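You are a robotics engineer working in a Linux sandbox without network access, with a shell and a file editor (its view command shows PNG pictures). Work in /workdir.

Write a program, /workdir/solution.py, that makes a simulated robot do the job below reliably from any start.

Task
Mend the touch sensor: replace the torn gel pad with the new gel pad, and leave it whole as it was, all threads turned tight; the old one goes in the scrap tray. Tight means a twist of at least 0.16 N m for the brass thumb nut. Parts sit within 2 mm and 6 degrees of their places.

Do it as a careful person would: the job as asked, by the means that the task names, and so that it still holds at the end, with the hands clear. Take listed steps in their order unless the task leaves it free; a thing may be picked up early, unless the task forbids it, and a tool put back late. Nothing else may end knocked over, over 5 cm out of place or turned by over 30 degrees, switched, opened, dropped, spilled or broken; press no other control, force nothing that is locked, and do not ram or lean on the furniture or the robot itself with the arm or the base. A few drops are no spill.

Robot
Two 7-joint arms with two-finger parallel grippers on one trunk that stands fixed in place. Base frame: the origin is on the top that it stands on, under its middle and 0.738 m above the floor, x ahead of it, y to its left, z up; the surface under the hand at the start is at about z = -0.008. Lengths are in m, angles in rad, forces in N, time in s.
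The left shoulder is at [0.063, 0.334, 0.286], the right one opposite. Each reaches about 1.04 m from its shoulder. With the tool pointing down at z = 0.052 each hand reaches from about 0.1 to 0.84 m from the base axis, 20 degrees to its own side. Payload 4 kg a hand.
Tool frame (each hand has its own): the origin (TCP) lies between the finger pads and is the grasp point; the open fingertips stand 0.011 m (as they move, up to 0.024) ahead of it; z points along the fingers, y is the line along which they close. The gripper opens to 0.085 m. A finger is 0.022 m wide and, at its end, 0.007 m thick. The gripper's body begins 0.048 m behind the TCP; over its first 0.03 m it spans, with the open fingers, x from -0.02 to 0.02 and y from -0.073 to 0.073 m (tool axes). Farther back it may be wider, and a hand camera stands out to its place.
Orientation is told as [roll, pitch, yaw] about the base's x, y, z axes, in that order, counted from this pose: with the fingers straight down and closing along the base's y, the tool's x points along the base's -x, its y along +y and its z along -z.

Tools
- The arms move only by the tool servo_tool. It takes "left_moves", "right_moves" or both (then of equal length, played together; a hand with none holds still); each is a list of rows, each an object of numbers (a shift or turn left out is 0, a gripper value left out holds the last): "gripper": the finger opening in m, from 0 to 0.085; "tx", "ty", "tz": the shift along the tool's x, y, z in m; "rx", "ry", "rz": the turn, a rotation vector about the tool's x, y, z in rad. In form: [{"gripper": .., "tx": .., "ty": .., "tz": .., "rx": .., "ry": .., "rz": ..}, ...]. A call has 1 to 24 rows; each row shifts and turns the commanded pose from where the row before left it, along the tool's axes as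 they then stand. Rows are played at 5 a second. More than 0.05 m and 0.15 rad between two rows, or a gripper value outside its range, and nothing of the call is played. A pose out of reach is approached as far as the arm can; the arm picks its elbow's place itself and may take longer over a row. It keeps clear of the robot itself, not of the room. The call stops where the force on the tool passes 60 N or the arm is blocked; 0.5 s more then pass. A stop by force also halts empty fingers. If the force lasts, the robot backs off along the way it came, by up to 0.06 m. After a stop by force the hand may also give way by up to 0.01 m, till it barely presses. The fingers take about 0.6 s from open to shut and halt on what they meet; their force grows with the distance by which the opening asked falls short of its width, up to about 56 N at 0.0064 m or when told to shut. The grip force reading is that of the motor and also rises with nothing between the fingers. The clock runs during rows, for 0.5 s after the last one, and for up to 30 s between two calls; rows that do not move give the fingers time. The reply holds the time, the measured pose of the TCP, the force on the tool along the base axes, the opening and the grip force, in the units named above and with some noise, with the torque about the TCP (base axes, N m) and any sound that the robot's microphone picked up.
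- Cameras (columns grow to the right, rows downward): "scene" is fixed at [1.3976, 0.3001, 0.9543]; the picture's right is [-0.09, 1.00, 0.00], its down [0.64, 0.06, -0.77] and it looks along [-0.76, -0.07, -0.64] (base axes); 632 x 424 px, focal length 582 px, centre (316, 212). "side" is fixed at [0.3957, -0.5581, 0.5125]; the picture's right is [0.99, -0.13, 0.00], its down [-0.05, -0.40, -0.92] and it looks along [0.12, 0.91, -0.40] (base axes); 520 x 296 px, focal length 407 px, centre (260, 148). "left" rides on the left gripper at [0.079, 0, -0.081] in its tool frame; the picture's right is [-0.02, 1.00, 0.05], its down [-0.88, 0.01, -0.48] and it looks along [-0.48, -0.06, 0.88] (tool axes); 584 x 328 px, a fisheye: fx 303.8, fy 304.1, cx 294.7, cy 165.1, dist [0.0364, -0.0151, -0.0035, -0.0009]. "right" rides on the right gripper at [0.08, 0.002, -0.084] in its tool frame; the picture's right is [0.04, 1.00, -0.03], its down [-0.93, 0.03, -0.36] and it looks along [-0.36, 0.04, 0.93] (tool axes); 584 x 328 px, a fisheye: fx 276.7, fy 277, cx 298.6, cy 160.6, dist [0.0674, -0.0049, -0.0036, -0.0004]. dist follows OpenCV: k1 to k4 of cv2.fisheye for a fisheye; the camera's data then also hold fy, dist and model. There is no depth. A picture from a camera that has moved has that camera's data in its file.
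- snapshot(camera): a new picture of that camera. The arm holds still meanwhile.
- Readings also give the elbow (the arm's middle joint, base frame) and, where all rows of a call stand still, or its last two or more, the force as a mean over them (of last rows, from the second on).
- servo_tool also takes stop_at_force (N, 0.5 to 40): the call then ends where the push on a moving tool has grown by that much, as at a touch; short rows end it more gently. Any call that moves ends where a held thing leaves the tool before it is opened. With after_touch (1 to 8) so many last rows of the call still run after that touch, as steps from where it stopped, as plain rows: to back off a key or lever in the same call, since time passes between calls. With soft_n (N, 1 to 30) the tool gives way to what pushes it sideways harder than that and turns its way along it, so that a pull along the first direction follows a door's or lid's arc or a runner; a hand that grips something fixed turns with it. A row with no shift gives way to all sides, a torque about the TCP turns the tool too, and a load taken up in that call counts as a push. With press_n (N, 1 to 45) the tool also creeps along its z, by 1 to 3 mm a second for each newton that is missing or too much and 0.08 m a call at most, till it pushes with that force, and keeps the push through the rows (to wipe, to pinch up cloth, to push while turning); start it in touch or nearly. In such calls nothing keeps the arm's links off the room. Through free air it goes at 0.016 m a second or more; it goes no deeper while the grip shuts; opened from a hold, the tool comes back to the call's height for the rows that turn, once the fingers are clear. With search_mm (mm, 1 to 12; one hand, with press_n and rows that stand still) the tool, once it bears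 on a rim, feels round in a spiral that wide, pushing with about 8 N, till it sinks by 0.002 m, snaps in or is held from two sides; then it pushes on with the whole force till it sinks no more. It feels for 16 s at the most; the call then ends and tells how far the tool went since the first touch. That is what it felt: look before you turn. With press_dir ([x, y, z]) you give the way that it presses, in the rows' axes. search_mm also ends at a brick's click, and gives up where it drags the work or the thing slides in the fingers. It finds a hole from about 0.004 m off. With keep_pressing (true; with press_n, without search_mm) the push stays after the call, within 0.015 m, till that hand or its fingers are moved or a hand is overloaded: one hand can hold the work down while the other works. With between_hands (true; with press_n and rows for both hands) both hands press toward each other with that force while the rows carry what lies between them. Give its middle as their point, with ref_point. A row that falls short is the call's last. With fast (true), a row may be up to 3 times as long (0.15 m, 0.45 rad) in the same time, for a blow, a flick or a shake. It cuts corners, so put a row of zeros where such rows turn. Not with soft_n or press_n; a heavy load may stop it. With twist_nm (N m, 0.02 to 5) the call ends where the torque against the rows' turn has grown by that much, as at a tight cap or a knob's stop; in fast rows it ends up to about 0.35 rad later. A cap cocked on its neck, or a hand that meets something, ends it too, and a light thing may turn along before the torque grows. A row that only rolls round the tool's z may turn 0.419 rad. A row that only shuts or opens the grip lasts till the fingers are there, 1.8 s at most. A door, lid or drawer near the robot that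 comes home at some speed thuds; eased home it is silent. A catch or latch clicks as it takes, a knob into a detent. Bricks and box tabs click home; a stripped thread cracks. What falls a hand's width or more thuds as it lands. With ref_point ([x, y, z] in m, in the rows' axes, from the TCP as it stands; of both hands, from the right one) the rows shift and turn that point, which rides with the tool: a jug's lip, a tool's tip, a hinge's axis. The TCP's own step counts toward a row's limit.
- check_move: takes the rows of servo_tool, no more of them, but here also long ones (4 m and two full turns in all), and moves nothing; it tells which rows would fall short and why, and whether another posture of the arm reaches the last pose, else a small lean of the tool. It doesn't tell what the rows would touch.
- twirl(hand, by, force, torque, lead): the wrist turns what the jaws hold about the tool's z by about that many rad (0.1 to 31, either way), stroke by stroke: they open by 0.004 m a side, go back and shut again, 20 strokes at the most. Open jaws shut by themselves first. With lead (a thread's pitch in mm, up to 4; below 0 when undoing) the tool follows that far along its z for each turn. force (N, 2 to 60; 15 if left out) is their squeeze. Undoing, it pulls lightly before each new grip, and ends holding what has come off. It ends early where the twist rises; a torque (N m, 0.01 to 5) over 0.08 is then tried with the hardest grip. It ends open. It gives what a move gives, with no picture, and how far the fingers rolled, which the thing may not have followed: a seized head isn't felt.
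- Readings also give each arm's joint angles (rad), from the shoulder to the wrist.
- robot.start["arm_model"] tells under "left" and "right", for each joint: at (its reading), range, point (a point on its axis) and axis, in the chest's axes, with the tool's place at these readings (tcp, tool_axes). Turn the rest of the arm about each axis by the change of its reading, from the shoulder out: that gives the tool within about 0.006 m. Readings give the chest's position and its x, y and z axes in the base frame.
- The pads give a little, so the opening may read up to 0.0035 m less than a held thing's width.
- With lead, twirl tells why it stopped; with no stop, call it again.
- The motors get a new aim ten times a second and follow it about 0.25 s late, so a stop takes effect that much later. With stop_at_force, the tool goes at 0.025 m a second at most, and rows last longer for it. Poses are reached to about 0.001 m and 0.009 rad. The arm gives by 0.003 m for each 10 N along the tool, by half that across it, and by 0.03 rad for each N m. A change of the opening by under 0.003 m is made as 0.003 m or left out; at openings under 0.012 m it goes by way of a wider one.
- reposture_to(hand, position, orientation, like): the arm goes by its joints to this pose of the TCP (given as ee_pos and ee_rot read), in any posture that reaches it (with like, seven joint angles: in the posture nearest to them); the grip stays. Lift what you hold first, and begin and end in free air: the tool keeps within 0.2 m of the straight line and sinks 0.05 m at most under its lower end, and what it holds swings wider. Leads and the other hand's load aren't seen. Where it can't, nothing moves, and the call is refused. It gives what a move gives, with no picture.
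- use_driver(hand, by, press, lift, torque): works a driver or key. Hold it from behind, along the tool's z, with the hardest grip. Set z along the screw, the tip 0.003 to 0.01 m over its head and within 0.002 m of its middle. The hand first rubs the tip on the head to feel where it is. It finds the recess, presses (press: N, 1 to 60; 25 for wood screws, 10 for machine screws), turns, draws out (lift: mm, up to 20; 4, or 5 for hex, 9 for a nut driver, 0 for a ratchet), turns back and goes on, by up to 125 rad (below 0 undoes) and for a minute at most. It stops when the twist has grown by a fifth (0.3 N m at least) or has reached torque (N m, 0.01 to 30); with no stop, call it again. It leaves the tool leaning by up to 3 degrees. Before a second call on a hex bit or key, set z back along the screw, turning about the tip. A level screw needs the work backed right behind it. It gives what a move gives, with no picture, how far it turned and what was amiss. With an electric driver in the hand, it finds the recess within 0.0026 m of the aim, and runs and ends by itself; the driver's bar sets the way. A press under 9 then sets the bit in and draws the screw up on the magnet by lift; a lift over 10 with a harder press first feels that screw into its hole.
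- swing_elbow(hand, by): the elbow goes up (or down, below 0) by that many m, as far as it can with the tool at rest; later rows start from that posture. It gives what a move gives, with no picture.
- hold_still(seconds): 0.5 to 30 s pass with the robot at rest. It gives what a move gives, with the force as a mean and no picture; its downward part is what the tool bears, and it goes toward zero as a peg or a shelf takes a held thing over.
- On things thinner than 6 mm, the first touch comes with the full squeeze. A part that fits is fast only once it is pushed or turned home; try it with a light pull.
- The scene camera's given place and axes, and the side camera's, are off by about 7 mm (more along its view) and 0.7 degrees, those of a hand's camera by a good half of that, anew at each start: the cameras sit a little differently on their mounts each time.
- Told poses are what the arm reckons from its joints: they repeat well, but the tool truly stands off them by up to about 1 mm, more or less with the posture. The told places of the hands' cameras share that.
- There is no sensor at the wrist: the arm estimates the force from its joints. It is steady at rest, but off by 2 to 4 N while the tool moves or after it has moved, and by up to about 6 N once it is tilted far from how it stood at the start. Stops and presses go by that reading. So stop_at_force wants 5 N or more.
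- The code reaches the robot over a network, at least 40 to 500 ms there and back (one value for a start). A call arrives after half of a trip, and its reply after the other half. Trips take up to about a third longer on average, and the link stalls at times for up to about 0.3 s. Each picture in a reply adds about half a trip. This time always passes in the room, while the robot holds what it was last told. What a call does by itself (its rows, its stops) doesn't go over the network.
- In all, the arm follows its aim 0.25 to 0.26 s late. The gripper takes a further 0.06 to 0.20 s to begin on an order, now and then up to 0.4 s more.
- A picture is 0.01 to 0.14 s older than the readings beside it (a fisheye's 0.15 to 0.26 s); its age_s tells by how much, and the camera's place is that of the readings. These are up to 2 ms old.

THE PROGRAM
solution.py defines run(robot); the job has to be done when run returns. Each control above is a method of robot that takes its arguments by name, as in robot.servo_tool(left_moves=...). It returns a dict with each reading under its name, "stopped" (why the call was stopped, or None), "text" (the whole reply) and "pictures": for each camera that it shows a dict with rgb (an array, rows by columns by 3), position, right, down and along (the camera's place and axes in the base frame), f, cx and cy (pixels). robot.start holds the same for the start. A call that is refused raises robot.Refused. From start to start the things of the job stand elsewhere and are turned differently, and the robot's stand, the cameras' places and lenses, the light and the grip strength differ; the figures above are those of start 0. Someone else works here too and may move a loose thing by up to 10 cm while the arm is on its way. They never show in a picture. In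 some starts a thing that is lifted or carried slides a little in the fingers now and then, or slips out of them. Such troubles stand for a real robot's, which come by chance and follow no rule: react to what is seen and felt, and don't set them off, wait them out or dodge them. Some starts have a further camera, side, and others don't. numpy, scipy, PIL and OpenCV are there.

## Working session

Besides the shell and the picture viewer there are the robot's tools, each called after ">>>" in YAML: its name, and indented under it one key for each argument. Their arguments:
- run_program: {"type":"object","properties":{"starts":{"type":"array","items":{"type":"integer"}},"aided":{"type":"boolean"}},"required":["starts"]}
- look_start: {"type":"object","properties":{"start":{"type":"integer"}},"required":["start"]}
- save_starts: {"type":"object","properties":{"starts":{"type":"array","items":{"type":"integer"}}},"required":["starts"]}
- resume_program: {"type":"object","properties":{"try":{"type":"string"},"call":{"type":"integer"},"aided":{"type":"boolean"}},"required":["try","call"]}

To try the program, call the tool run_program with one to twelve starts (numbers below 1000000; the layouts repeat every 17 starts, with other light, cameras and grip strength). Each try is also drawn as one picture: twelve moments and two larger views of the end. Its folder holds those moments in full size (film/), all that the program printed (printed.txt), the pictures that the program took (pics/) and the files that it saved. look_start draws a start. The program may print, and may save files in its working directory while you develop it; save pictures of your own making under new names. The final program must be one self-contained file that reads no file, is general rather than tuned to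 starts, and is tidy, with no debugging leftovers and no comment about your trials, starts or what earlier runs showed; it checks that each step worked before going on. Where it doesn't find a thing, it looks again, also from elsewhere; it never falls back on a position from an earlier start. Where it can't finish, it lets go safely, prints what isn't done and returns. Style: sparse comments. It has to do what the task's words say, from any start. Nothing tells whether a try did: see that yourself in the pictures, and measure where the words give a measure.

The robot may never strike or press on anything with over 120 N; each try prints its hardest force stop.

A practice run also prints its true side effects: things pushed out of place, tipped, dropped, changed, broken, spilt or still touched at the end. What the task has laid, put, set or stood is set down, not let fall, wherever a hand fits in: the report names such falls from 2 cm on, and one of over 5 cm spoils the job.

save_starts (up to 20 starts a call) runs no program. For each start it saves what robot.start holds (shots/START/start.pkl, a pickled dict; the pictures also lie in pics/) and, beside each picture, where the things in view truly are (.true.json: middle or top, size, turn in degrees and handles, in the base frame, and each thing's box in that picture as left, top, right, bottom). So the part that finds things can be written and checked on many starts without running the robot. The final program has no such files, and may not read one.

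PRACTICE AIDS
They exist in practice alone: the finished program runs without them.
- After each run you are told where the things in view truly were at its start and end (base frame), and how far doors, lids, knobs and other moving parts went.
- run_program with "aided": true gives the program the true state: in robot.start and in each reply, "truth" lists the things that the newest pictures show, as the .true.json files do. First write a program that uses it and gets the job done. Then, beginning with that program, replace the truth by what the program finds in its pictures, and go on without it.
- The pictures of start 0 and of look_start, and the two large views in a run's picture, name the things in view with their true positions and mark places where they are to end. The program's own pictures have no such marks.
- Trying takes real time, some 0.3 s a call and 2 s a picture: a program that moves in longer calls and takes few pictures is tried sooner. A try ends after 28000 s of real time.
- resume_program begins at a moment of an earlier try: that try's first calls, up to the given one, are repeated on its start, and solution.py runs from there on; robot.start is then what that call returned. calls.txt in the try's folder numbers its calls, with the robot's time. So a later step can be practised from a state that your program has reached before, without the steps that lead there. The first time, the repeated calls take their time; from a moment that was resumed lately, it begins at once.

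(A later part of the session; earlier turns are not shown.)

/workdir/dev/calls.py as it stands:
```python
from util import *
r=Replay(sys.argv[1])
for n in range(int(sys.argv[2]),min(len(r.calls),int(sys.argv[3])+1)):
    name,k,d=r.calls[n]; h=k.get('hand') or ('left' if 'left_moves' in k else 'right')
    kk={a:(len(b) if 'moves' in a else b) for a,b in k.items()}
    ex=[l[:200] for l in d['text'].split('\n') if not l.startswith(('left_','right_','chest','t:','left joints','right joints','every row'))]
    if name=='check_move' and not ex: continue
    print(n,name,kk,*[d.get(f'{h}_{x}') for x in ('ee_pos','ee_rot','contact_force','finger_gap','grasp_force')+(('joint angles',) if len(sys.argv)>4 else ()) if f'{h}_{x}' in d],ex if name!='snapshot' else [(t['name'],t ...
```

```bash
cd /workdir; cut -c1-260 runs/010_start1/log.txt | head -120
```

```text
[  2    8.5]    reposture right [0.876, -0.108, 0.026, 1.007, 0.009, 1.045, -0.005] 
[  4   17.7]    reposture left [-0.56, 0.157, 0.086, 1.325, -0.021, 1.463, 0.021] 
[ 18   37.5] sensor [ 0.554   0.308  -0.0039] 48.1033 1.0259 [0. 0. 0.] [0. 0. 0.] [1. 1.]
[ 18   37.5] sensor [ 0.5543  0.3001 -0.002 ] 48.0712 1.0209 [ 0.0049 -0.0015  0.0006] [-0.0007  0.0065  0.0019] [0.97 1.   0.99 0.86 0.99 1.  ]
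[ 18   37.5] tray [0.4201 0.0857 0.002 ] 47.1358 [0.1581 0.1189]
[ 34   60.1] sensor [ 0.5541  0.3001 -0.0062] 48.0554 1.0225 [ 0.0054 -0.001   0.0035] [0.0008 0.0046 0.0016] [0.97 1.   0.99 0.87 0.99 0.99 0.99 0.98 0.99 0.99 1.   0.88 1.   0.97]
[ 39   70.8] table -0.0062 -0.0062
[ 47   80.7]    touch at 1018.4000 [ 0.2888 -1.0274]
[ 48   82.7]    touch at 1018.4000 [ 0.3888 -0.9274]
[ 48   82.7] table -0.0061 -0.0062
[ 48   82.7] sensor [ 0.5541  0.3001 -0.0061] 48.0562 1.0224 [ 0.0054 -0.001   0.0034] [0.0009 0.0046 0.0016] [0.97 1.   0.99 0.87 0.99 0.99 0.99 0.98 0.99 0.99 1.   0.88 1.   0.96]
[ 48   82.7]    sightings [((0.68), ([ 0.6528,  0.4836, -0.0061])), ((0.68), ([ 0.6528,  0.4838, -0.0061])), ((0.68), ([ 0.6528,  0.4838, -0.0061])), ((0.64), ([ 0.5604,  0.616 , -0.0061]))]
[ 52   87.9]    confirm new gel pad [ 0.6532  0.4828 -0.0009] [101.6764   8.4919] [0.9]
[ 56   93.3]    confirm new gel pad [ 0.6525  0.4841 -0.0042] [100.9273   3.946 ] [0.95 0.89]
[ 56   93.3] tray [ 0.4199  0.0855 -0.0021] 47.1430 [0.1583 0.1192]
[ 65  108.6] === bring dust hood put_aside
[ 70  119.5] locate dust hood [0.99 0.96 0.82] True [0.5542 0.3003 0.0429] [ 0.1917  0.096  -0.0791] [0.197  0.1074 0.0129]
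[ 75  126.8]    grip 0.0164 44.5000 0.0164 [-0.0472  0.     -0.494 ] twist 0.9000 0.0000
[ 76  129.9]    HEARD : pop
[ 80  141.2]    touch at 0.7000 [ 0.3893 -0.264 ]
[ 85  145.9] locate dust hood [0.88 0.87 0.84] True [ 0.2695  0.015  -0.0061] [-0.2954 -0.0591  0.    ] [ 0.      0.     -0.0876]
[ 98  163.2] sensor [ 0.5542  0.3002 -0.0061] 48.0773 1.0225 [ 0.0051 -0.0009  0.0036] [0.0012 0.0053 0.0016] [0.97 1.   0.99 0.86 0.99 0.99 0.99 0.99 0.99 0.99 1.   0.89 1.   0.94 0.96 0.99 0.88 0.68 0.98 0.66 0.87 0.81 0.97 0.97 0.81 0.87]
[ 98  163.2] sensor [ 0.5542  0.3002 -0.0061] 48.1066 1.0225 [ 0.0051 -0.0009  0.0036] [0.0012 0.0053 0.0016] [1.   0.8  0.73 0.7  0.82 0.86 0.97 0.79 0.89]
[ 98  163.2] === bring first thumb nut put_aside
[102  169.4] locate first thumb nut [0.97 0.94 0.91] True [0.5269 0.2698 0.0702] [0.     0.     0.5982] [ 0.  0. -0.]
[107  249.7]    twirl {'by': -31.0, 'lead': -1.0, 'force': 30} [0.5271 0.2701 0.1019] 0.0344  : -16.23
[109  315.9]    twirl {'by': -31.0, 'lead': -1.0, 'force': 30} [0.5262 0.2694 0.1072] 0.0224 it has come off its thread and is still held : -12.56
[110  317.2]    grip 0.0224 47.2000 0.0225 [  0.8579   0.3547 -11.0137] twist -2.1700 0.0000
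[117  336.0]    touch at 2.3000 [ 0.4684 -0.0351]
[118  337.6]    touch at 2.3000 [-0.0316 -0.0351]
[123  342.3] locate first thumb nut [1.   0.97 0.94] True [ 0.6432  0.4052 -0.0061] [0.8518 0.0002 0.    ] [0.     0.     0.0023]
[123  342.3] === bring second thumb nut put_aside
[126  345.2] locate second thumb nut [1.   0.97 0.94] True [0.5816 0.3307 0.0702] [ 0.     -0.      0.6335] [ 0.  0. -0.]
[131  426.0]    twirl {'by': -31.0, 'lead': -1.0, 'force': 30} [0.5816 0.3307 0.1024] 0.0344  : -16.23
[133  493.0]    twirl {'by': -31.0, 'lead': -1.0, 'force': 30} [0.5814 0.3305 0.107 ] 0.0224 it has come off its thread and is still held : -12.56
[134  494.3]    grip 0.0224 46.6000 0.0225 [  0.2454   0.1305 -10.7137] twist -2.3000 0.0000
[140  511.9]    touch at 1.7000 [-0.0316 -0.4351]
[141  513.4]    touch at 1.7000 [ 0.6684 -0.8351]
[146  519.3] locate second thumb nut [0.98 0.95 0.92] True [ 0.539   0.15   -0.0061] [1.0353 0.0344 0.    ] [0.     0.     0.0036]
[146  519.3] === bring clamp plate put_aside
[150  523.9] locate clamp plate [0.98 0.95 0.92] True [0.5544 0.3004 0.0621] [0.2649 0.0023 0.7196] [ 0.4336 -0.3228 -0.0558]
[155  530.9]    grip 0.0532 46.7000 0.0532 [-0.2692 -0.2273  0.6437] twist 0.9000 0.0000
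[159  541.1]    touch at 4.4000 [0.5765 0.2968]
[160  542.7]    touch at 4.4000 [ 0.4765 -0.1032]
[165  547.2] locate clamp plate [0.99 0.96 0.93] True [ 0.6441  0.21   -0.0061] [-0.28    0.3714  0.    ] [ 0.      0.     -0.0464]
[165  547.2] === bring light ring put_aside
[168  550.0] locate light ring [0.94 0.9  0.87] True [0.5545 0.3012 0.0535] [0.8644 0.4541 1.3338] [-0.7494 -0.6351  0.0003]
[173  556.9]    grip 0.0532 45.6000 0.0532 [ 0.0209 -0.3532 -0.7593] twist 0.9000 0.0000
[179  573.4]    touch at 0.9000 [ 0.0673 -0.5143]
[184  578.1] locate light ring [0.97 0.93 0.9 ] True [ 0.1793 -0.0753 -0.0061] [-0.0891  0.1148  0.    ] [ 0.      0.     -0.0445]
[184  578.1] === bring torn gel pad put_in_tray
[189  587.6] locate torn gel pad [0.99 0.96 0.92] True [0.5555 0.3014 0.0517] [ 1.6538 -0.1609  3.1159] [ 0.3517 -1.707  -0.0245]
[194  594.3]    grip 0.0348 44.7000 0.0348 [-0.2833  0.4724  0.0178] twist 0.9200 0.0300
[199  602.9] tray [ 0.4206  0.0861 -0.0021] 47.1154 [0.1569 0.1196]
[202  606.2]    tray shown 304 1.0000
[203  611.2]    touch at 3.8000 [0.6474 0.4883]
[204  612.6]    touch at 3.7000 [0.6474 0.2883]
[209  617.0] locate torn gel pad [1.   0.97 0.94] True [ 0.4199  0.088  -0.0021] [-2.2673  0.1857  0.    ] [0.     0.     0.1055]
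[209  617.0] === bring new gel pad put_on_seat
[215  626.8] locate new gel pad [0.98 0.95 0.92] True [ 0.6526  0.4834 -0.0061] [-0.1792 -0.133   0.    ] [0.     0.     0.0954]
[220  633.2]    grip 0.0348 46.7000 0.0348 [ 0.4566  0.7801 -0.4798] twist 1.5200 0.0000
[221  633.2]    in hand [0.93 0.89 0.85] 0.8600 [ 0.5361  0.345  -0.7399] [-1.2689 -1.1363  0.6368]
[226  640.4]    in hand [0.94 0.93 0.89] 1.2100 [-0.7081  0.2703 -0.9776] [-0.3592  3.4457  0.383 ]
[228  648.8]    touch at -0.5000 [ 0.3679 -0.0643]
[233  653.3] locate new gel pad [0.98 0.86 0.91] True [0.5557 0.3008 0.0513] [ 1.1507 -0.3714  2.642 ] [-0.8368 -1.1596  0.2299]
[238  659.9]    grip 0.0348 47.0000 0.0348 [-0.195  -0.6057  0.5469] twist 0.9100 0.0200
[239  659.9]    in hand [1.   0.96 0.92] 2.4700 [-0.7038  0.0209  1.7331] [1.0254 1.5554 0.253 ]
[243  665.2]    in hand [0.94 0.9  0.86] 0.7200 [-0.1112  0.3597 -0.9313] [-1.3543  1.9526  0.5368]
[245  672.9]    touch at 5.2000 [-0.3685 -0.059 ]
[246  674.4]    touch at 5.3000 [-0.2685 -0.159 ]
[247  684.5]    press 12 {'search_mm': 3} [0.5533 0.3001 0.0794] stopped in row 8 (left hand): it sank and bears again, or is held from two sides; the commanded pose is now the measured one d in row 8 (left hand): it sank and bears again, or is held from two s
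[247  684.5] !! new gel pad: it did not go on
[251  694.9]    touch at 3.0000 [0.2489 0.4545]
[252  696.5]    touch at 3.2000 [0.9489 0.3545]
[257  701.0] locate new gel pad [0.99 0.96 0.93] True [ 0.5981  0.4502 -0.0061] [-1.7287  1.2455  0.    ] [ 0.      0.     -0.2869]
[262  707.5]    grip 0.0348 46.5000 0.0348 [-0.1431 -0.3434  0.5202] twist 0.6100 0.0000
[263  707.5]    in hand [0.99 0.95 0.91] 2.3700 [-1.2593 -0.2527 -0.383 ] [ 0.7178  1.3817 -0.1555]
[267  712.1]    in hand [0.96 0.9  0.86] 0.8300 [ 0.5752  0.6141 -1.0332] [-0.6439  0.3474  0.5315]
[269  720.3]    touch at -0.1000 [0.0386 0.1604]
[274  725.0] locate new gel pad [0.88 0.92 0.89] True [0.5546 0.3006 0.0515] [ 0.3173 -0.1987  2.9115] [-0.6247  1.5976 -0.106 ]
[279  731.5]    grip 0.0348 46.4000 0.0348 [ 0.0731 -0.0995 -0.3781] twist 0.8800 -0.0300
[280  731.5]    in hand [1.   0.96 0.92] 1.3300 [-0.4241 -0.1729  1.8561] [ 0.9386 -1.323  -0.1977]
[284  736.6]    in hand [0.97 0.94 0.89] 0.8700 [-0.9979  0.0615  1.0617] [ 0.663   1.2747 -0.1196]
[286  744.0]    touch at 6.5000 [-0.5343 -0.4438]
[287  745.6]    touch at 6.5000 [-0.2343 -0.4438]
[288  759.2]    press 12 {'search_mm': 3} [0.5537 0.301  0.0808] stopped in row 8 (left hand): it sank and bears again, or is held from two sides; the commanded pose is now the measured one d in row 8 (left hand): it sank and bears again, or is held from two s
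[288  759.2] !! new gel pad: it did not go on
[292  769.6]    touch at 3.9000 [0.1831 0.0697]
[293  771.0]    touch at 3.9000 [0.1831 0.1697]
[298  775.5] locate new gel pad [0.92 0.88 0.85] True [ 0.5985  0.4494 -0.0061] [-1.1418  0.0471  0.    ] [0.     0.     0.5508]
[303  782.1]    grip 0.0348 46.7000 0.0348 [-0.4415 -0.0364 -0.4798] twist 0.6300 0.0000
[304  782.1]    in hand [0.97 0.94 0.9 ] 1.7500 [-0.5427  0.374  -1.1838] [-0.765   1.6891  0.4415]
[308  786.6]    in hand [0.97 0.94 0.88] 1.0900 [-0.2841 -0.7259  0.5639] [ 1.0626 -0.0278 -0.535 ]
[310  795.0]    touch at -0.2000 [ 0.2231 -0.2339]
[315  799.5] locate new gel pad [1.   0.97 0.94] True [0.5553 0.3008 0.0508] [ 1.0859 -0.1472  2.2038] [ 0.0643 -0.9474 -0.3469]
[320  805.8]    grip 0.0348 47.4000 0.0348 [-0.369  -0.4103 -0.0793] twist 0.9000 0.0200
[321  805.8]    in hand [1.   0.96 0.92] 0.7600 [-0.8432  0.1235  1.0006] [-0.0468  0.9864  0.379 ]
[325  811.1]    in hand [0.97 0.93 0.89] 0.6700 [-0.32    0.4324 -0.3083] [-1.5634  1.6539  0.7009]
[327  818.8]    touch at 5.3000 [ 0.4225 -0.5346]
[328  820.4]    touch at 5.3000 [ 0.4225 -0.4346]
[329  831.5]    press 12 {'search_mm': 3} [0.5539 0.3004 0.0793] stopped in row 8 (left hand): it sank and bears again, or is held from two sides; the commanded pose is now the measured one d in row 8 (left hand): it sank and bears again, or is held from two s
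[329  831.5] !! new gel pad: it did not go on
[333  841.8]    touch at 2.6000 [0.5398 0.2789]
[334  843.3]    touch at 2.5000 [ 0.0398 -0.4211]
[339  848.0] locate new gel pad [0.98 0.95 0.92] True [ 0.5979  0.4491 -0.0061] [-1.427  0.486  0.   ] [0.     0.     0.0771]
[344  854.9]    grip 0.0348 47.0000 0.0348 [-0.0632 -0.2818 -0.5798] twist 0.6200 0.0000
[345  854.9]    in hand [0.98 0.94 0.9 ] 1.5200 [-0.7244  0.183  -0.599 ] [-0.4424  1.4     0.1252]
[349  859.2]    in hand [0.61 0.74 0.83] 7.0000 [ 0.3257 -0.312   3.8647] [ 0.5673  1.5175 -0.5911]
[349  859.2] !! new gel pad: it slid in the fingers
[353  867.5]    touch at 9.0000 [ 0.269 -0.223]
[354  869.0]    touch at 8.9000 [ 0.069 -0.023]
[359  873.4] locate new gel pad [0.99 0.96 0.93] True [ 0.599   0.4498 -0.0061] [-0.495  -0.0114  0.    ] [ 0.      0.     -0.0634]
[364  879.9]    grip 0.0348 46.3000 0.0348 [-0.3152  0.0404 -0.1798] twist 0.6200 0.0000
[365  879.9]    in hand [0.98 0.95 0.91] 0.8000 [-0.3446 -0.0947 -0.7018] [0.3598 1.4702 0.0246]
[369  884.4]    in hand [0.98 0.94 0.81] 0.2600 [ 0.0839 -0.0895 -0.0869] [0.3918 0.0186 0.0636]
[371  892.7]    touch at -0.2000 [0.1189 0.0499]
[376  897.1] locate new gel pad [0.95 0.97 0.87] True [0.5556 0.302  0.0513] [2.1922 0.2294 2.7085] [-0.0234 -1.4076  0.0337]
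[381  903.5]    grip 0.0348 47.1000 0.0348 [ 0.1626 -0.3464 -0.0698] twist 0.9100 0.0200
[382  903.5]    in hand [1.   0.96 0.92] 1.4900 [-1.5933  0.238   1.9618] [-1.0052  1.9395 -0.4811]
[386  908.6]    in hand [0.96 0.93 0.55] 1.4400 [-1.6127  0.2198  1.0115] [0.1244 1.4018 0.1941]
```

```bash
cd /workdir/dev; python3 calls.py 010_start9 58 70 j | cut -c1-420; grep -n "miss" ../runs/010_*/log.txt | cut -c1-330
```

```text
58 servo_tool {'left_moves': 4} [0.6509, 0.3449, 0.1681] [0.0, -0.003, -2.425] [-1.9, 2.3, 0.3] 0.0452 0.1 [0.154, 0.796, 0.38, 1.147, -0.284, 1.251, -0.506] []
59 snapshot {'camera': 'left'} [('new gel pad', [0.776, 0.507, 0.002], -173.0, 0), ('dust hood', [0.651, 0.345, 0.067], 41.0, 0)]
62 servo_tool {'left_moves': 4} [0.6508, 0.3448, 0.1469] [0.002, 0.002, -2.424] [-0.6, 1.7, 0.6] 0.0292 0.0 [0.155, 0.812, 0.374, 1.187, -0.29, 1.192, -0.499] []
63 servo_tool {'left_moves': 8, 'stop_at_force': 7} [0.6512, 0.3448, 0.1071] [0.004, 0.002, -2.424] [-1.3, 1.4, 2.1] 0.0292 0.1 [0.152, 0.857, 0.36, 1.234, -0.305, 1.101, -0.487] []
64 servo_tool {'left_moves': 3} [0.6511, 0.3449, 0.1069] [0.004, 0.0, -2.424] [-1.7, 1.7, 2.4] 0.0152 55.8 [0.15, 0.855, 0.36, 1.234, -0.305, 1.1, -0.485] []
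65 servo_tool {'left_moves': 12} [0.6511, 0.3449, 0.1069] [0.002, 0.002, -2.426] [15.6, 1.6, -26.2] 0.0152 55.2 [0.152, 0.855, 0.36, 1.234, -0.302, 1.101, -0.485] []
66 servo_tool {'left_moves': 12} [0.6505, 0.3449, 0.1673] [0.002, 0.002, -2.424] [-1.4, 1.4, -0.3] 0.0152 55.6 [0.152, 0.791, 0.372, 1.157, -0.279, 1.239, -0.51] ['heard: pop']
67 servo_tool {'left_moves': 24, 'stop_at_force': 7} [0.6509, 0.3446, 0.116] [0.002, 0.0, -2.424] [-1.8, 0.5, 3.3] 0.0152 56.1 [0.148, 0.846, 0.354, 1.222, -0.295, 1.124, -0.494] ["stopped in row 19 (left hand): the force on the tool changed by as much as was asked; the commanded pose now lies on the row's line, as far along as the tool got"]
68 servo_tool {'left_moves': 24, 'stop_at_force': 7} [0.651, 0.3446, 0.1159] [0.0, -0.002, -2.424] [-1.4, 0.9, 2.9] 0.0152 55.3 [0.147, 0.848, 0.354, 1.218, -0.293, 1.126, -0.496] ["stopped in row 4 (left hand): the force on the tool changed by as much as was asked; the commanded pose now lies on the row's line, as far along as the tool got"]
69 servo_tool {'left_moves': 3} [0.6508, 0.3446, 0.1157] [0.0, -0.002, -2.424] [-1.7, 0.7, 2.5] 0.0288 0.1 [0.147, 0.846, 0.354, 1.22, -0.293, 1.126, -0.496] []
70 servo_tool {'left_moves': 3} [0.6509, 0.3443, 0.1454] [0.002, -0.002, -2.424] [-1.7, 0.6, 0.5] 0.0288 0.0 [0.148, 0.813, 0.36, 1.185, -0.281, 1.192, -0.506] []
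../runs/010_start11/log.txt:60:[204  665.1] !! new gel pad: the fingers missed it
../runs/010_start11/log.txt:124:[383 1024.4]    miss [ 0.0035 -0.0025  0.0026] [ 0.0001  0.0061 -0.0069] ight_grasp_force: 86.1 | right_joint angles: [-0.094, 0.344, 0.361, 2.264, -0.185, 0.553, -0.206] | right_elbow: [0.203, -0.349, 0.6812] | right joints allow a turn about the tool's z of: [4.014, -4.887] | chest position: [-0
../runs/010_start15/log.txt:46:[153  680.6]    miss [0.0001 0.0001 0.0137] [-0.0025 -0.      0.0019] : [0.1039, -0.1281, 0.6523] | right joints allow a turn about the tool's z of: [3.84, -3.84] | chest position: [-0.0001, 0.0001, 0.2858] | chest axes: [[1.0, 0.0, 0.0], [0.0, 1.0, 0.0], [0.0, 0.0, 1.0]] | stopped in row 7 (right 
../runs/010_start15/log.txt:52:[172  709.7]    miss [-0.0002  0.0002  0.0091] [-0.0027  0.0002  0.0021] w: [0.113, -0.134, 0.6541] | right joints allow a turn about the tool's z of: [4.014, -3.84] | chest position: [-0.0001, 0.0001, 0.2858] | chest axes: [[1.0, 0.0, 0.0], [0.0, 1.0, 0.0], [0.0, 0.0, 1.0]] | stopped in row 9 (rig
../runs/010_start15/log.txt:58:[193  741.2]    miss [-0.1068 -0.0573  0.0001] [ 0.003  -0.006   0.0043] ow: [0.149, -0.0767, 0.61] | right joints allow a turn about the tool's z of: [3.84, -3.491] | chest position: [-0.0001, 0.0001, 0.2858] | chest axes: [[1.0, 0.0, 0.0], [0.0, 1.0, 0.0], [0.0, 0.0, 1.0]] | stopped in row 5 (rig
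../runs/010_start9/log.txt:18:[ 65  109.1]    miss [ 0.0001 -0.0001  0.0307] [-0.001   0.0015 -0.0012] rce: 0.1 | right_joint angles: [0.93, -0.108, 0.024, 1.007, 0.012, 1.044, -0.003] | right_elbow: [0.037, -0.3702, 0.7039] | left joints allow a turn about the tool's z of: [4.189, -2.967] | chest position: [0.0003, 0.0001, 0.28
../runs/010_start9/log.txt:21:[ 66  112.1]    miss [-0.0004 -0.0003 -0.0304] [ 0.     0.    -0.002] asp_force: 0.1 | right_joint angles: [0.93, -0.108, 0.024, 1.007, 0.012, 1.044, -0.003] | right_elbow: [0.037, -0.3702, 0.7039] | left joints allow a turn about the tool's z of: [4.189, -2.967] | chest position: [0.0001, 0.0, 0.28
../runs/010_start9/log.txt:53:[170  715.3]    miss [-0.0018 -0.0177  0.0005] [ 0.005  -0.0002 -0.075 ] bow: [0.0371, -0.3691, 0.7039] | left joints allow a turn about the tool's z of: [4.189, -4.189] | chest position: [0.0001, 0.0, 0.2859] | chest axes: [[1.0, 0.0, 0.0], [0.0, 1.0, 0.0], [0.0, 0.0, 1.0]] | stopped in row 10 (lef
../runs/010_start9/log.txt:76:[245  819.0]    miss [ 0.0006  0.0003 -0.0051] [-0.0013 -0.001  -0.0033] force: 0.0 | right_joint angles: [0.92, -0.108, 0.016, 1.007, 0.009, 1.044, -0.002] | right_elbow: [0.0371, -0.3691, 0.7039] | left joints allow a turn about the tool's z of: [4.538, -2.967] | chest position: [0.0001, 0.0, 0.28
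../runs/010_start9/log.txt:94:[290  900.0]    miss [-0.0008 -0.0013  0.0054] [ 0.003 -0.004  0.001]  | right_grasp_force: 0.0 | right_joint angles: [0.918, -0.108, 0.016, 1.007, 0.009, 1.044, -0.002] | right_elbow: [0.0371, -0.3691, 0.7039] | left joints allow a turn about the tool's z of: [4.363, -2.967] | chest position: [0.00
../runs/010_start9/log.txt:107:[315  951.7]    miss [-0.0049 -0.0011  0.006 ] [ 0.011 -0.016  0.003]  | right_grasp_force: 0.1 | right_joint angles: [0.918, -0.108, 0.014, 1.007, 0.009, 1.044, -0.002] | right_elbow: [0.0371, -0.3691, 0.7039] | left joints allow a turn about the tool's z of: [4.363, -2.967] | chest position: [0.0
../runs/010_start9/log.txt:125:[357 1027.2]    miss [-0.0036 -0.0008  0.0052] [ 0.0049 -0.007   0.016 ]  | right_grasp_force: 0.1 | right_joint angles: [0.916, -0.108, 0.014, 1.007, 0.009, 1.044, -0.002] | right_elbow: [0.0371, -0.3691, 0.7039] | left joints allow a turn about the tool's z of: [4.363, -2.967] | chest position: [
../runs/010_start9/log.txt:138:[382 1079.5]    miss [-0.0004 -0.0029  0.0056] [ 0.0051 -0.0071  0.0079]  | right_grasp_force: 0.0 | right_joint angles: [0.916, -0.108, 0.012, 1.007, 0.009, 1.044, -0.002] | right_elbow: [0.0371, -0.3691, 0.7039] | left joints allow a turn about the tool's z of: [4.189, -2.967] | chest position: [
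```

```bash
cd /workdir/dev; python3 calls.py 010_start9 238 250 j | cut -c1-330; python3 calls.py 010_start9 286 292 j | cut -c1-330;  python3 calls.py 010_start9 310 317 j | cut -c1-330; python3 calls.py 010_start1 35 48 | cut -c1-330
```

```text
238 snapshot {'camera': 'left'} [('new gel pad', [0.776, 0.506, 0.002], -173.0, 0), ('clamp plate', [0.396, 0.08, 0.005], -45.0, 13), ('brass thumb nut', [0.62, 0.209, -0.002], -88.0, 0), ('dust hood', [0.472, 0.285, 0.023], -4.0, 0), ('torn gel pad', [0.5, 0.148, 0.006], -12.0, 0)]
239 servo_tool {'left_moves': 4} [0.7713, 0.5055, 0.0487] [-0.004, 0.199, -3.019] [-0.6, 0.5, 1.6] 0.032 59.4 [-0.239, 1.122, 0.04, 0.826, -0.072, 0.997, 0.162] []
241 servo_tool {'left_moves': 8} [0.6467, 0.3412, 0.1208] [0.005, 0.202, -2.426] [0.3, 1.1, 2.1] 0.032 59.6 [0.216, 0.733, 0.29, 1.45, -0.086, 0.824, -0.675] []
242 servo_tool {'left_moves': 4} [0.6468, 0.3414, 0.11] [0.003, 0.199, -2.426] [-1.6, 0.1, 2.2] 0.032 60.4 [0.215, 0.75, 0.286, 1.456, -0.087, 0.806, -0.675] []
243 snapshot {'camera': 'left'} [('new gel pad', [0.65, 0.345, 0.094], -139.0, 0), ('dust hood', [0.472, 0.285, 0.023], -4.0, 0)]
244 servo_tool {'left_moves': 24, 'stop_at_force': 7} [0.647, 0.3416, 0.0752] [0.003, 0.199, -2.426] [-1.2, 0.0, 3.3] 0.032 59.7 [0.209, 0.803, 0.278, 1.482, -0.098, 0.728, -0.675] []
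245 servo_tool {'left_moves': 7, 'stop_at_force': 7} [0.6471, 0.3409, 0.0692] [0.002, 0.199, -2.426] [-3.4, 0.0, 8.9] 0.032 59.5 [0.211, 0.813, 0.278, 1.485, -0.099, 0.717, -0.677] []
246 servo_tool {'left_moves': 3} [0.6473, 0.3413, 0.0961] [0.003, 0.201, -2.426] [-0.7, 0.9, 1.0] 0.032 59.8 [0.213, 0.771, 0.284, 1.466, -0.093, 0.775, -0.675] []
248 servo_tool {'left_moves': 9} [0.6748, 0.2249, 0.1168] [-0.002, 0.197, 3.068] [-1.0, 1.7, 1.6] 0.032 59.6 [0.185, 0.778, 0.012, 1.342, 0.019, 0.824, -0.115] []
249 servo_tool {'left_moves': 5} [0.6753, 0.2255, 0.0423] [0.0, 0.197, 3.07] [-1.2, 0.6, 2.8] 0.032 59.5 [0.183, 0.887, 0.014, 1.398, 0.017, 0.66, -0.119] []
250 servo_tool {'left_moves': 19, 'stop_at_force': 7} [0.6757, 0.2249, 0.0185] [0.0, 0.197, 3.07] [0.4, 0.6, 2.9] 0.032 59.9 [0.187, 0.925, 0.016, 1.405, 0.017, 0.614, -0.12] ["stopped in row 17 (left hand): the force on the tool changed by as much as was asked; the commanded pose now lies on the row's line, as far along as the 
286 servo_tool {'left_moves': 7, 'stop_at_force': 7} [0.6516, 0.3446, 0.0729] [-0.006, 0.002, -2.431] [0.6, 1.9, 3.0] 0.032 59.4 [0.063, 0.89, 0.173, 1.251, -0.152, 1.014, -0.583] ["stopped in row 5 (left hand): the force on the tool changed by as much as was asked; the commanded pose now lies on the row's line, as far along as 
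287 servo_tool {'left_moves': 7, 'stop_at_force': 7} [0.6515, 0.3455, 0.0704] [0.001, 0.004, -2.429] [0.2, 1.3, 2.9] 0.032 59.9 [0.059, 0.89, 0.171, 1.26, -0.155, 1.0, -0.579] ["stopped in row 7 (left hand): the force on the tool changed by as much as was asked; the commanded pose now lies on the row's line, as far along as the 
288 servo_tool {'left_moves': 5, 'stop_at_force': 7} [0.6513, 0.345, 0.0705] [0.001, 0.002, -2.428] [0.5, 1.7, 2.7] 0.032 59.7 [0.058, 0.89, 0.169, 1.26, -0.157, 1.002, -0.579] ["stopped in row 5 (left hand): the force on the tool changed by as much as was asked; the commanded pose now lies on the row's line, as far along as the
289 servo_tool {'left_moves': 8, 'press_n': 12, 'search_mm': 3} [0.6515, 0.346, 0.0703] [0.0, 0.004, -2.429] [-2.8, -1.1, 9.1] 0.032 60.1 [0.058, 0.892, 0.171, 1.258, -0.155, 1.002, -0.578] ['the left tool went since the first touch: [-0.0004, 0.001, -0.0001]']
290 servo_tool {'left_moves': 13} [0.6501, 0.3465, 0.0949] [-0.003, 0.0, -2.43] [-2.6, 0.4, 0.4] 0.032 59.7 [0.059, 0.859, 0.176, 1.237, -0.15, 1.061, -0.581] []
291 servo_tool {'left_moves': 24, 'stop_at_force': 7} [0.6498, 0.3462, 0.0731] [-0.004, 0.004, -2.429] [-2.5, 0.4, 2.6] 0.032 59.6 [0.061, 0.885, 0.173, 1.262, -0.154, 1.005, -0.579] ["stopped in row 10 (left hand): the force on the tool changed by as much as was asked; the commanded pose now lies on the row's line, as far along
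292 servo_tool {'left_moves': 24, 'stop_at_force': 7} [0.6496, 0.3464, 0.0732] [-0.002, -0.002, -2.428] [-1.4, 0.3, 2.4] 0.032 60.1 [0.056, 0.887, 0.171, 1.26, -0.155, 1.011, -0.578] ["stopped in row 4 (left hand): the force on the tool changed by as much as was asked; the commanded pose now lies on the row's line, as far along 
310 servo_tool {'left_moves': 24, 'stop_at_force': 7} [0.6508, 0.3438, 0.0751] [0.002, 0.0, -2.429] [0.0, 0.8, 1.8] 0.032 59.2 [0.059, 0.885, 0.169, 1.258, -0.157, 1.011, -0.579] []
311 servo_tool {'left_moves': 7, 'stop_at_force': 7} [0.6509, 0.3441, 0.0748] [0.007, 0.0, -2.429] [0.0, 0.9, 0.8] 0.032 59.5 [0.056, 0.883, 0.168, 1.264, -0.161, 1.005, -0.576] ["stopped in row 5 (left hand): the force on the tool changed by as much as was asked; the commanded pose now lies on the row's line, as far along as th
312 servo_tool {'left_moves': 7, 'stop_at_force': 7} [0.6506, 0.3448, 0.0718] [-0.004, -0.004, -2.43] [0.3, 0.7, 2.2] 0.032 59.7 [0.059, 0.892, 0.171, 1.251, -0.155, 1.016, -0.579] ["stopped in row 6 (left hand): the force on the tool changed by as much as was asked; the commanded pose now lies on the row's line, as far along as
313 servo_tool {'left_moves': 5, 'stop_at_force': 7} [0.6506, 0.3448, 0.0718] [0.002, 0.002, -2.431] [1.2, 1.3, 1.4] 0.032 59.7 [0.059, 0.887, 0.169, 1.262, -0.157, 1.004, -0.578] ["stopped in row 4 (left hand): the force on the tool changed by as much as was asked; the commanded pose now lies on the row's line, as far along as 
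314 servo_tool {'left_moves': 8, 'press_n': 12, 'search_mm': 3} [0.6505, 0.3448, 0.0717] [0.004, 0.0, -2.426] [3.3, 2.8, 7.5] 0.032 59.4 [0.058, 0.887, 0.169, 1.262, -0.159, 1.004, -0.579] ['the left tool went since the first touch: [-0.0004, 0.0002, 0.0]']
315 servo_tool {'left_moves': 12} [0.6461, 0.3424, 0.0957] [-0.007, -0.016, -2.429] [-2.3, -0.2, -0.4] 0.032 59.9 [0.059, 0.859, 0.173, 1.234, -0.154, 1.077, -0.583] []
316 servo_tool {'left_moves': 24, 'stop_at_force': 7} [0.6467, 0.3426, 0.0743] [-0.007, -0.017, -2.431] [-1.1, 0.1, 1.8] 0.032 59.3 [0.058, 0.888, 0.168, 1.251, -0.157, 1.033, -0.579] ["stopped in row 10 (left hand): the force on the tool changed by as much as was asked; the commanded pose now lies on the row's line, as far alon
317 servo_tool {'left_moves': 24, 'stop_at_force': 7} [0.6463, 0.3429, 0.0742] [-0.004, -0.016, -2.431] [-1.4, 0.2, 1.6] 0.032 59.7 [0.056, 0.885, 0.166, 1.257, -0.159, 1.026, -0.576] ["stopped in row 3 (left hand): the force on the tool changed by as much as was asked; the commanded pose now lies on the row's line, as far along
36 servo_tool {'left_moves': 6} [0.5393, 0.1499, 0.1491] [0.003, -0.001, 2.412] [-0.7, 1.0, 1.0] 0.0 34.7 []
37 servo_tool {'left_moves': 6} [0.5395, 0.1495, 0.0536] [0.003, 0.003, 2.41] [-3.2, 0.3, 0.6] 0.0 34.6 []
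38 servo_tool {'left_moves': 5, 'stop_at_force': 10} [0.5399, 0.1495, 0.0283] [0.003, 0.003, 2.41] [-2.0, -0.4, 2.0] 0.0 34.3 []
39 servo_tool {'left_moves': 14, 'stop_at_force': 7} [0.5401, 0.1497, 0.0183] [0.003, 0.001, 2.41] [-3.2, 0.6, 8.0] 0.0 34.9 []
44 servo_tool {'left_moves': 8} [0.6147, 0.2091, 0.0772] [0.007, -0.002, -3.087] [-1.6, -1.2, 0.4] 0.0 35.1 []
45 servo_tool {'left_moves': 4} [0.6145, 0.2087, 0.0516] [-0.002, 0.003, -3.091] [-1.3, -0.3, 0.9] 0.0 34.5 []
46 servo_tool {'left_moves': 5, 'stop_at_force': 10} [0.6151, 0.209, 0.0284] [-0.002, 0.003, -3.091] [-0.5, 0.4, 2.4] 0.0 34.7 []
47 servo_tool {'left_moves': 14, 'stop_at_force': 7} [0.6146, 0.2091, 0.0184] [-0.002, 0.002, -3.091] [-2.0, 0.3, 3.0] 0.0 34.6 ["stopped in row 14 (left hand): the force on the tool changed by as much as was asked; the commanded pose now lies on the row's line, as far along as the tool got"]
48 servo_tool {'left_moves': 5, 'stop_at_force': 7} [0.6147, 0.2092, 0.0184] [-0.002, 0.003, -3.091] [-1.7, 0.6, 2.5] 0.0 34.8 ["stopped in row 5 (left hand): the force on the tool changed by as much as was asked; the commanded pose now lies on the row's line, as far along as the tool got"]
```

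```bash
cd /workdir; sed -n '44,140p' runs/010_start9/log.txt | cut -c1-170
```

```text
[141  563.8]    twirl {'by': -31.0, 'lead': -1.0, 'force': 30} [0.6797 0.3695 0.0925] 0.0312  : -12.56
[143  633.2]    twirl {'by': -31.0, 'lead': -1.0, 'force': 30} [0.6796 0.3696 0.0919] 0.0312  : -12.56
[145  670.5]    twirl {'by': -31.0, 'lead': -1.0, 'force': 60} [0.6798 0.3688 0.0965] 0.0208 it has come off its thread and is still held : -6.283
[146  671.7]    grip 0.0208 59.5000 0.0207 [ 0.1307 -0.4883 -9.7632] twist -2.4900 0.0000
[152  690.3]    touch at -1.3000 [ 0.1015 -0.5407]
[157  694.8] locate second thumb nut [1.   0.97 0.94] True [ 0.3809  0.0892 -0.0094] [0.0315 0.1547 0.    ] [0.    0.    0.002]
[157  694.8] === bring clamp plate put_aside
[161  700.9] locate clamp plate [0.99 0.96 0.93] True [0.6515 0.3452 0.0543] [0.6946 0.0503 1.6689] [ 0.6026 -0.6596 -0.0818]
[166  707.1]    grip 0.0492 59.5000 0.0488 [-0.083   0.2567  0.307 ] twist 0.6900 0.0100
[170  715.3]    miss [-0.0018 -0.0177  0.0005] [ 0.005  -0.0002 -0.075 ] bow: [0.0371, -0.3691, 0.7039] | left joints allow a turn about the tool's z of: [4.189, -4.189] 
[170  715.3] !! clamp plate: stopped in row 10 (left hand): the held thing left the tool; the commanded pose is now the measured one
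[175  720.9]    sightings [((0.76), ([ 0.399 ,  0.0799, -0.0094])), ((0.29), ([ 0.39  ,  0.0737, -0.0094]))]
[179  725.4]    confirm clamp plate [0.3964 0.0795 0.002 ] [134.7761  13.1899] [1.]
[183  730.7]    confirm clamp plate [0.3963 0.0798 0.0016] [134.7197  12.7355] [1.   0.99]
[183  730.7] === bring light ring put_aside
[187  735.4] locate light ring [0.88 0.85 0.82] True [0.6511 0.3448 0.045 ] [0.118  0.0129 0.9073] [-0.6548 -0.7311  0.0784]
[192  741.8]    grip 0.0488 57.8000 0.0488 [-0.2736 -0.3627 -0.2083] twist 0.6900 0.0000
[198  755.9]    touch at 0.5000 [ 0.3103 -0.5825]
[203  760.1] locate light ring [0.95 0.92 0.89] True [ 0.3364  0.0143 -0.0094] [-0.0324  0.152   0.    ] [0.     0.     0.1166]
[203  760.1] === bring torn gel pad put_in_tray
[208  768.3] locate torn gel pad [1.   0.97 0.94] True [0.6518 0.3453 0.0433] [ 0.9073 -0.0373  2.4246] [-1.0441 -0.4351  0.2024]
[213  774.3]    grip 0.0320 59.6000 0.0319 [-0.4403 -0.4911 -0.0435] twist 0.6800 0.0100
[218  782.2] tray [ 0.5017  0.1476 -0.0054] 17.7390 [0.1502 0.105 ]
[221  785.2]    tray shown 210 0.9905
[222  790.1]    touch at 2.9000 [-0.1304  0.4766]
[223  791.5]    touch at 2.9000 [0.1696 0.2766]
[228  795.5] locate torn gel pad [0.99 0.97 0.94] True [ 0.5007  0.148  -0.0054] [-1.3069 -0.0311  0.    ] [0.     0.     0.3452]
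[228  795.5] === bring new gel pad put_on_seat
[232  800.3] locate new gel pad [0.97 0.94 0.91] True [ 0.776   0.5062 -0.0094] [ 0.2303 -0.2747  0.    ] [ 0.      0.     -0.0118]
[237  806.2]    grip 0.0320 59.8000 0.0319 [-0.2468  0.2386 -0.037 ] twist -0.1300 0.2000
[238  806.2]    in hand [1.   0.96 0.83] 0.5200 [ 0.0705  0.5312 -0.5363] [-2.0692  0.5707  0.6972]
[243  811.4]    in hand [1.   0.96 0.71] 0.3300 [ 0.2747  0.1209 -0.7508] [-0.5243  0.0945  0.205 ]
[245  819.0]    miss [ 0.0006  0.0003 -0.0051] [-0.0013 -0.001  -0.0033] force: 0.0 | right_joint angles: [0.92, -0.108, 0.016, 1.007, 0.009, 1.044, -0.002] | right_elbow
[245  819.0] !! new gel pad: the arm fell short
[250  828.6]    touch at -0.3000 [-0.3075 -0.2067]
[255  833.3] locate new gel pad [1.   0.97 0.94] True [ 0.6807  0.2246 -0.0094] [0.0831 0.0581 0.    ] [0.     0.     0.1669]
[260  839.4]    grip 0.0320 59.7000 0.0319 [-0.1938  0.0135 -0.797 ] twist 0.1000 0.0000
[261  839.4]    in hand [1.   0.96 0.92] 0.6100 [-0.5222 -0.1092  0.016 ] [ 0.1087  1.1158 -0.0049]
[266  845.0]    in hand [0.95 0.91 0.65] 0.7600 [ 0.1857  0.14   -0.219 ] [ 0.4994  0.5248 -0.2522]
[268  852.5]    touch at 2.6000 [ 0.3025 -0.2777]
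[269  854.4]    touch at -0.3000 [0.6025 0.0223]
[274  858.6] locate new gel pad [1.   0.97 0.94] True [0.6521 0.3453 0.0425] [0.7613 0.2219 1.6331] [ 0.056  -0.3004  0.0406]
[279  864.3]    grip 0.0320 59.9000 0.0319 [0.0374 0.0439 0.3826] twist 0.6900 0.0100
[280  864.3]    in hand [0.99 0.96 0.92] 1.0500 [-0.4591 -0.459   0.6808] [ 0.373   0.5958 -0.0922]
[284  868.9]    in hand [0.97 0.92 0.74] 1.5400 [-1.5663  0.6207  1.5626] [-0.0306  1.6453  0.1051]
[286  876.1]    touch at 4.1000 [ 0.4481 -0.1973]
[287  878.0]    touch at 1.6000 [0.3481 0.7027]
[288  879.6]    touch at 1.7000 [0.1481 0.2027]
[289  896.8]    press 12 {'search_mm': 3} [0.6515 0.346  0.0703]  , 1.0]]
[289  896.8] !! new gel pad: it did not go on
[290  900.0]    miss [-0.0008 -0.0013  0.0054] [ 0.003 -0.004  0.001]  | right_grasp_force: 0.0 | right_joint angles: [0.918, -0.108, 0.016, 1.007, 0.009, 1.044, -0.002] 
[290  900.0] !! new gel pad: the arm fell short
[291  902.6]    touch at 1073.1000 [-0.3 -0.3]
[292  903.9]    touch at 1073.2000 [-0.5 -0.1]
[299  910.7] locate new gel pad [1.   0.97 0.94] True [0.6493 0.3461 0.0458] [-0.2006 -0.0549  0.4956] [-0.3761  0.4057 -0.1108]
[304  916.5]    grip 0.0320 59.5000 0.0319 [-0.2914  0.2946 -0.2184] twist 0.6800 -0.0100
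[305  916.5]    in hand [0.94 0.94 0.9 ] 1.5100 [-0.6573  0.4148  1.6894] [0.2788 0.1043 0.3222]
[309  921.2]    in hand [0.93 0.92 0.68] 0.5500 [-0.9147 -0.0943  1.345 ] [ 0.455   1.2005 -0.1297]
[311  928.3]    touch at 5.4000 [ 0.226  -0.2848]
[312  930.1]    touch at 2.4000 [-0.074   0.4152]
[313  931.5]    touch at 2.4000 [-0.074   0.4152]
[314  948.7]    press 12 {'search_mm': 3} [0.6505 0.3448 0.0717]  , 1.0]]
[314  948.7] !! new gel pad: it did not go on
[315  951.7]    miss [-0.0049 -0.0011  0.006 ] [ 0.011 -0.016  0.003]  | right_grasp_force: 0.1 | right_joint angles: [0.918, -0.108, 0.014, 1.007, 0.009, 1.044, -0.002] 
[315  951.7] !! new gel pad: the arm fell short
[316  954.2]    touch at 1074.3000 [0.6 0.2]
[317  955.5]    touch at 1074.2000 [0.2 0.5]
[324  962.9] locate new gel pad [1.   0.97 0.94] True [0.646  0.3426 0.0445] [-0.4384 -0.1133 -1.206 ] [-0.1714  0.5397 -0.1984]
[329  968.8]    grip 0.0320 59.5000 0.0319 [-0.09   -0.11   -0.1257] twist 0.6800 -0.0100
[330  968.8]    in hand [0.97 0.94 0.91] 0.7000 [-0.6007 -0.3153  0.6414] [0.6111 0.2425 0.0545]
[334  973.6]    in hand [0.97 0.93 0.63] 0.8000 [-0.8572  0.3036  0.7468] [-0.2299  1.1514 -0.0688]
[336  981.2]    touch at 1.0000 [0.7156 0.4472]
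[337  983.0]    touch at 0.9000 [0.8156 0.3472]
[342  987.2] locate new gel pad [0.91 0.93 0.9 ] True [0.6516 0.3448 0.0433] [-0.319   0.1193  2.4646] [ 0.5172  1.4622 -0.0056]
[347  993.1]    grip 0.0320 59.6000 0.0319 [-0.6035 -0.6637 -0.1747] twist 0.6800 -0.0300
[348  993.1]    in hand [1.   0.96 0.92] 2.0600 [ 0.1853 -0.0364  1.7703] [-0.7171 -1.2987  0.2022]
[352  997.9]    in hand [0.9  0.89 0.66] 2.4900 [-0.9569  0.8408  1.5925] [ 0.543   1.4577 -0.2547]
[354 1005.2]    touch at 2.8000 [-0.6201  0.1618]
[355 1006.9]    touch at 3.3000 [0.0799 0.0618]
[356 1024.0]    press 12 {'search_mm': 3} [0.6498 0.3444 0.0726]  , 1.0]]
[356 1024.0] !! new gel pad: it did not go on
[357 1027.2]    miss [-0.0036 -0.0008  0.0052] [ 0.0049 -0.007   0.016 ]  | right_grasp_force: 0.1 | right_joint angles: [0.916, -0.108, 0.014, 1.007, 0.009, 1.044, -0.00
[357 1027.2] !! new gel pad: the arm fell short
[358 1029.8]    touch at 1075.1000 [ 0.4 -0.1]
[359 1031.0]    touch at 1075.1000 [0.9 0.2]
[366 1038.2] locate new gel pad [1.   0.97 0.94] True [0.648  0.3432 0.0454] [-0.0702  0.0598 -1.2608] [-0.0129  0.5693 -0.0229]
[371 1043.8]    grip 0.0320 59.2000 0.0319 [ 0.1438 -0.1459 -0.5368] twist 0.6900 -0.0100
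[372 1043.8]    in hand [0.98 0.86 0.9 ] 0.7500 [-0.8073  0.2606  1.5353] [-0.2379  0.1823  0.1991]
[376 1048.7]    in hand [0.98 0.93 0.48] 0.2600 [-0.3133 -0.0309  0.2483] [ 0.2644  0.6755 -0.2293]
[378 1055.8]    touch at 3.8000 [0.7702 0.1218]
[379 1057.6]    touch at 1.8000 [0.1702 0.4218]
[380 1059.3]    touch at 1.8000 [0.2702 0.1218]
[381 1076.5]    press 12 {'search_mm': 3} [0.651  0.3453 0.0714]  , 1.0]]
[381 1076.5] !! new gel pad: it did not go on
[382 1079.5]    miss [-0.0004 -0.0029  0.0056] [ 0.0051 -0.0071  0.0079]  | right_grasp_force: 0.0 | right_joint angles: [0.916, -0.108, 0.012, 1.007, 0.009, 1.044, -0.00
[382 1079.5] !! new gel pad: the arm fell short
[383 1082.0]    touch at 1074.4000 [ 0.1 -1. ]
```

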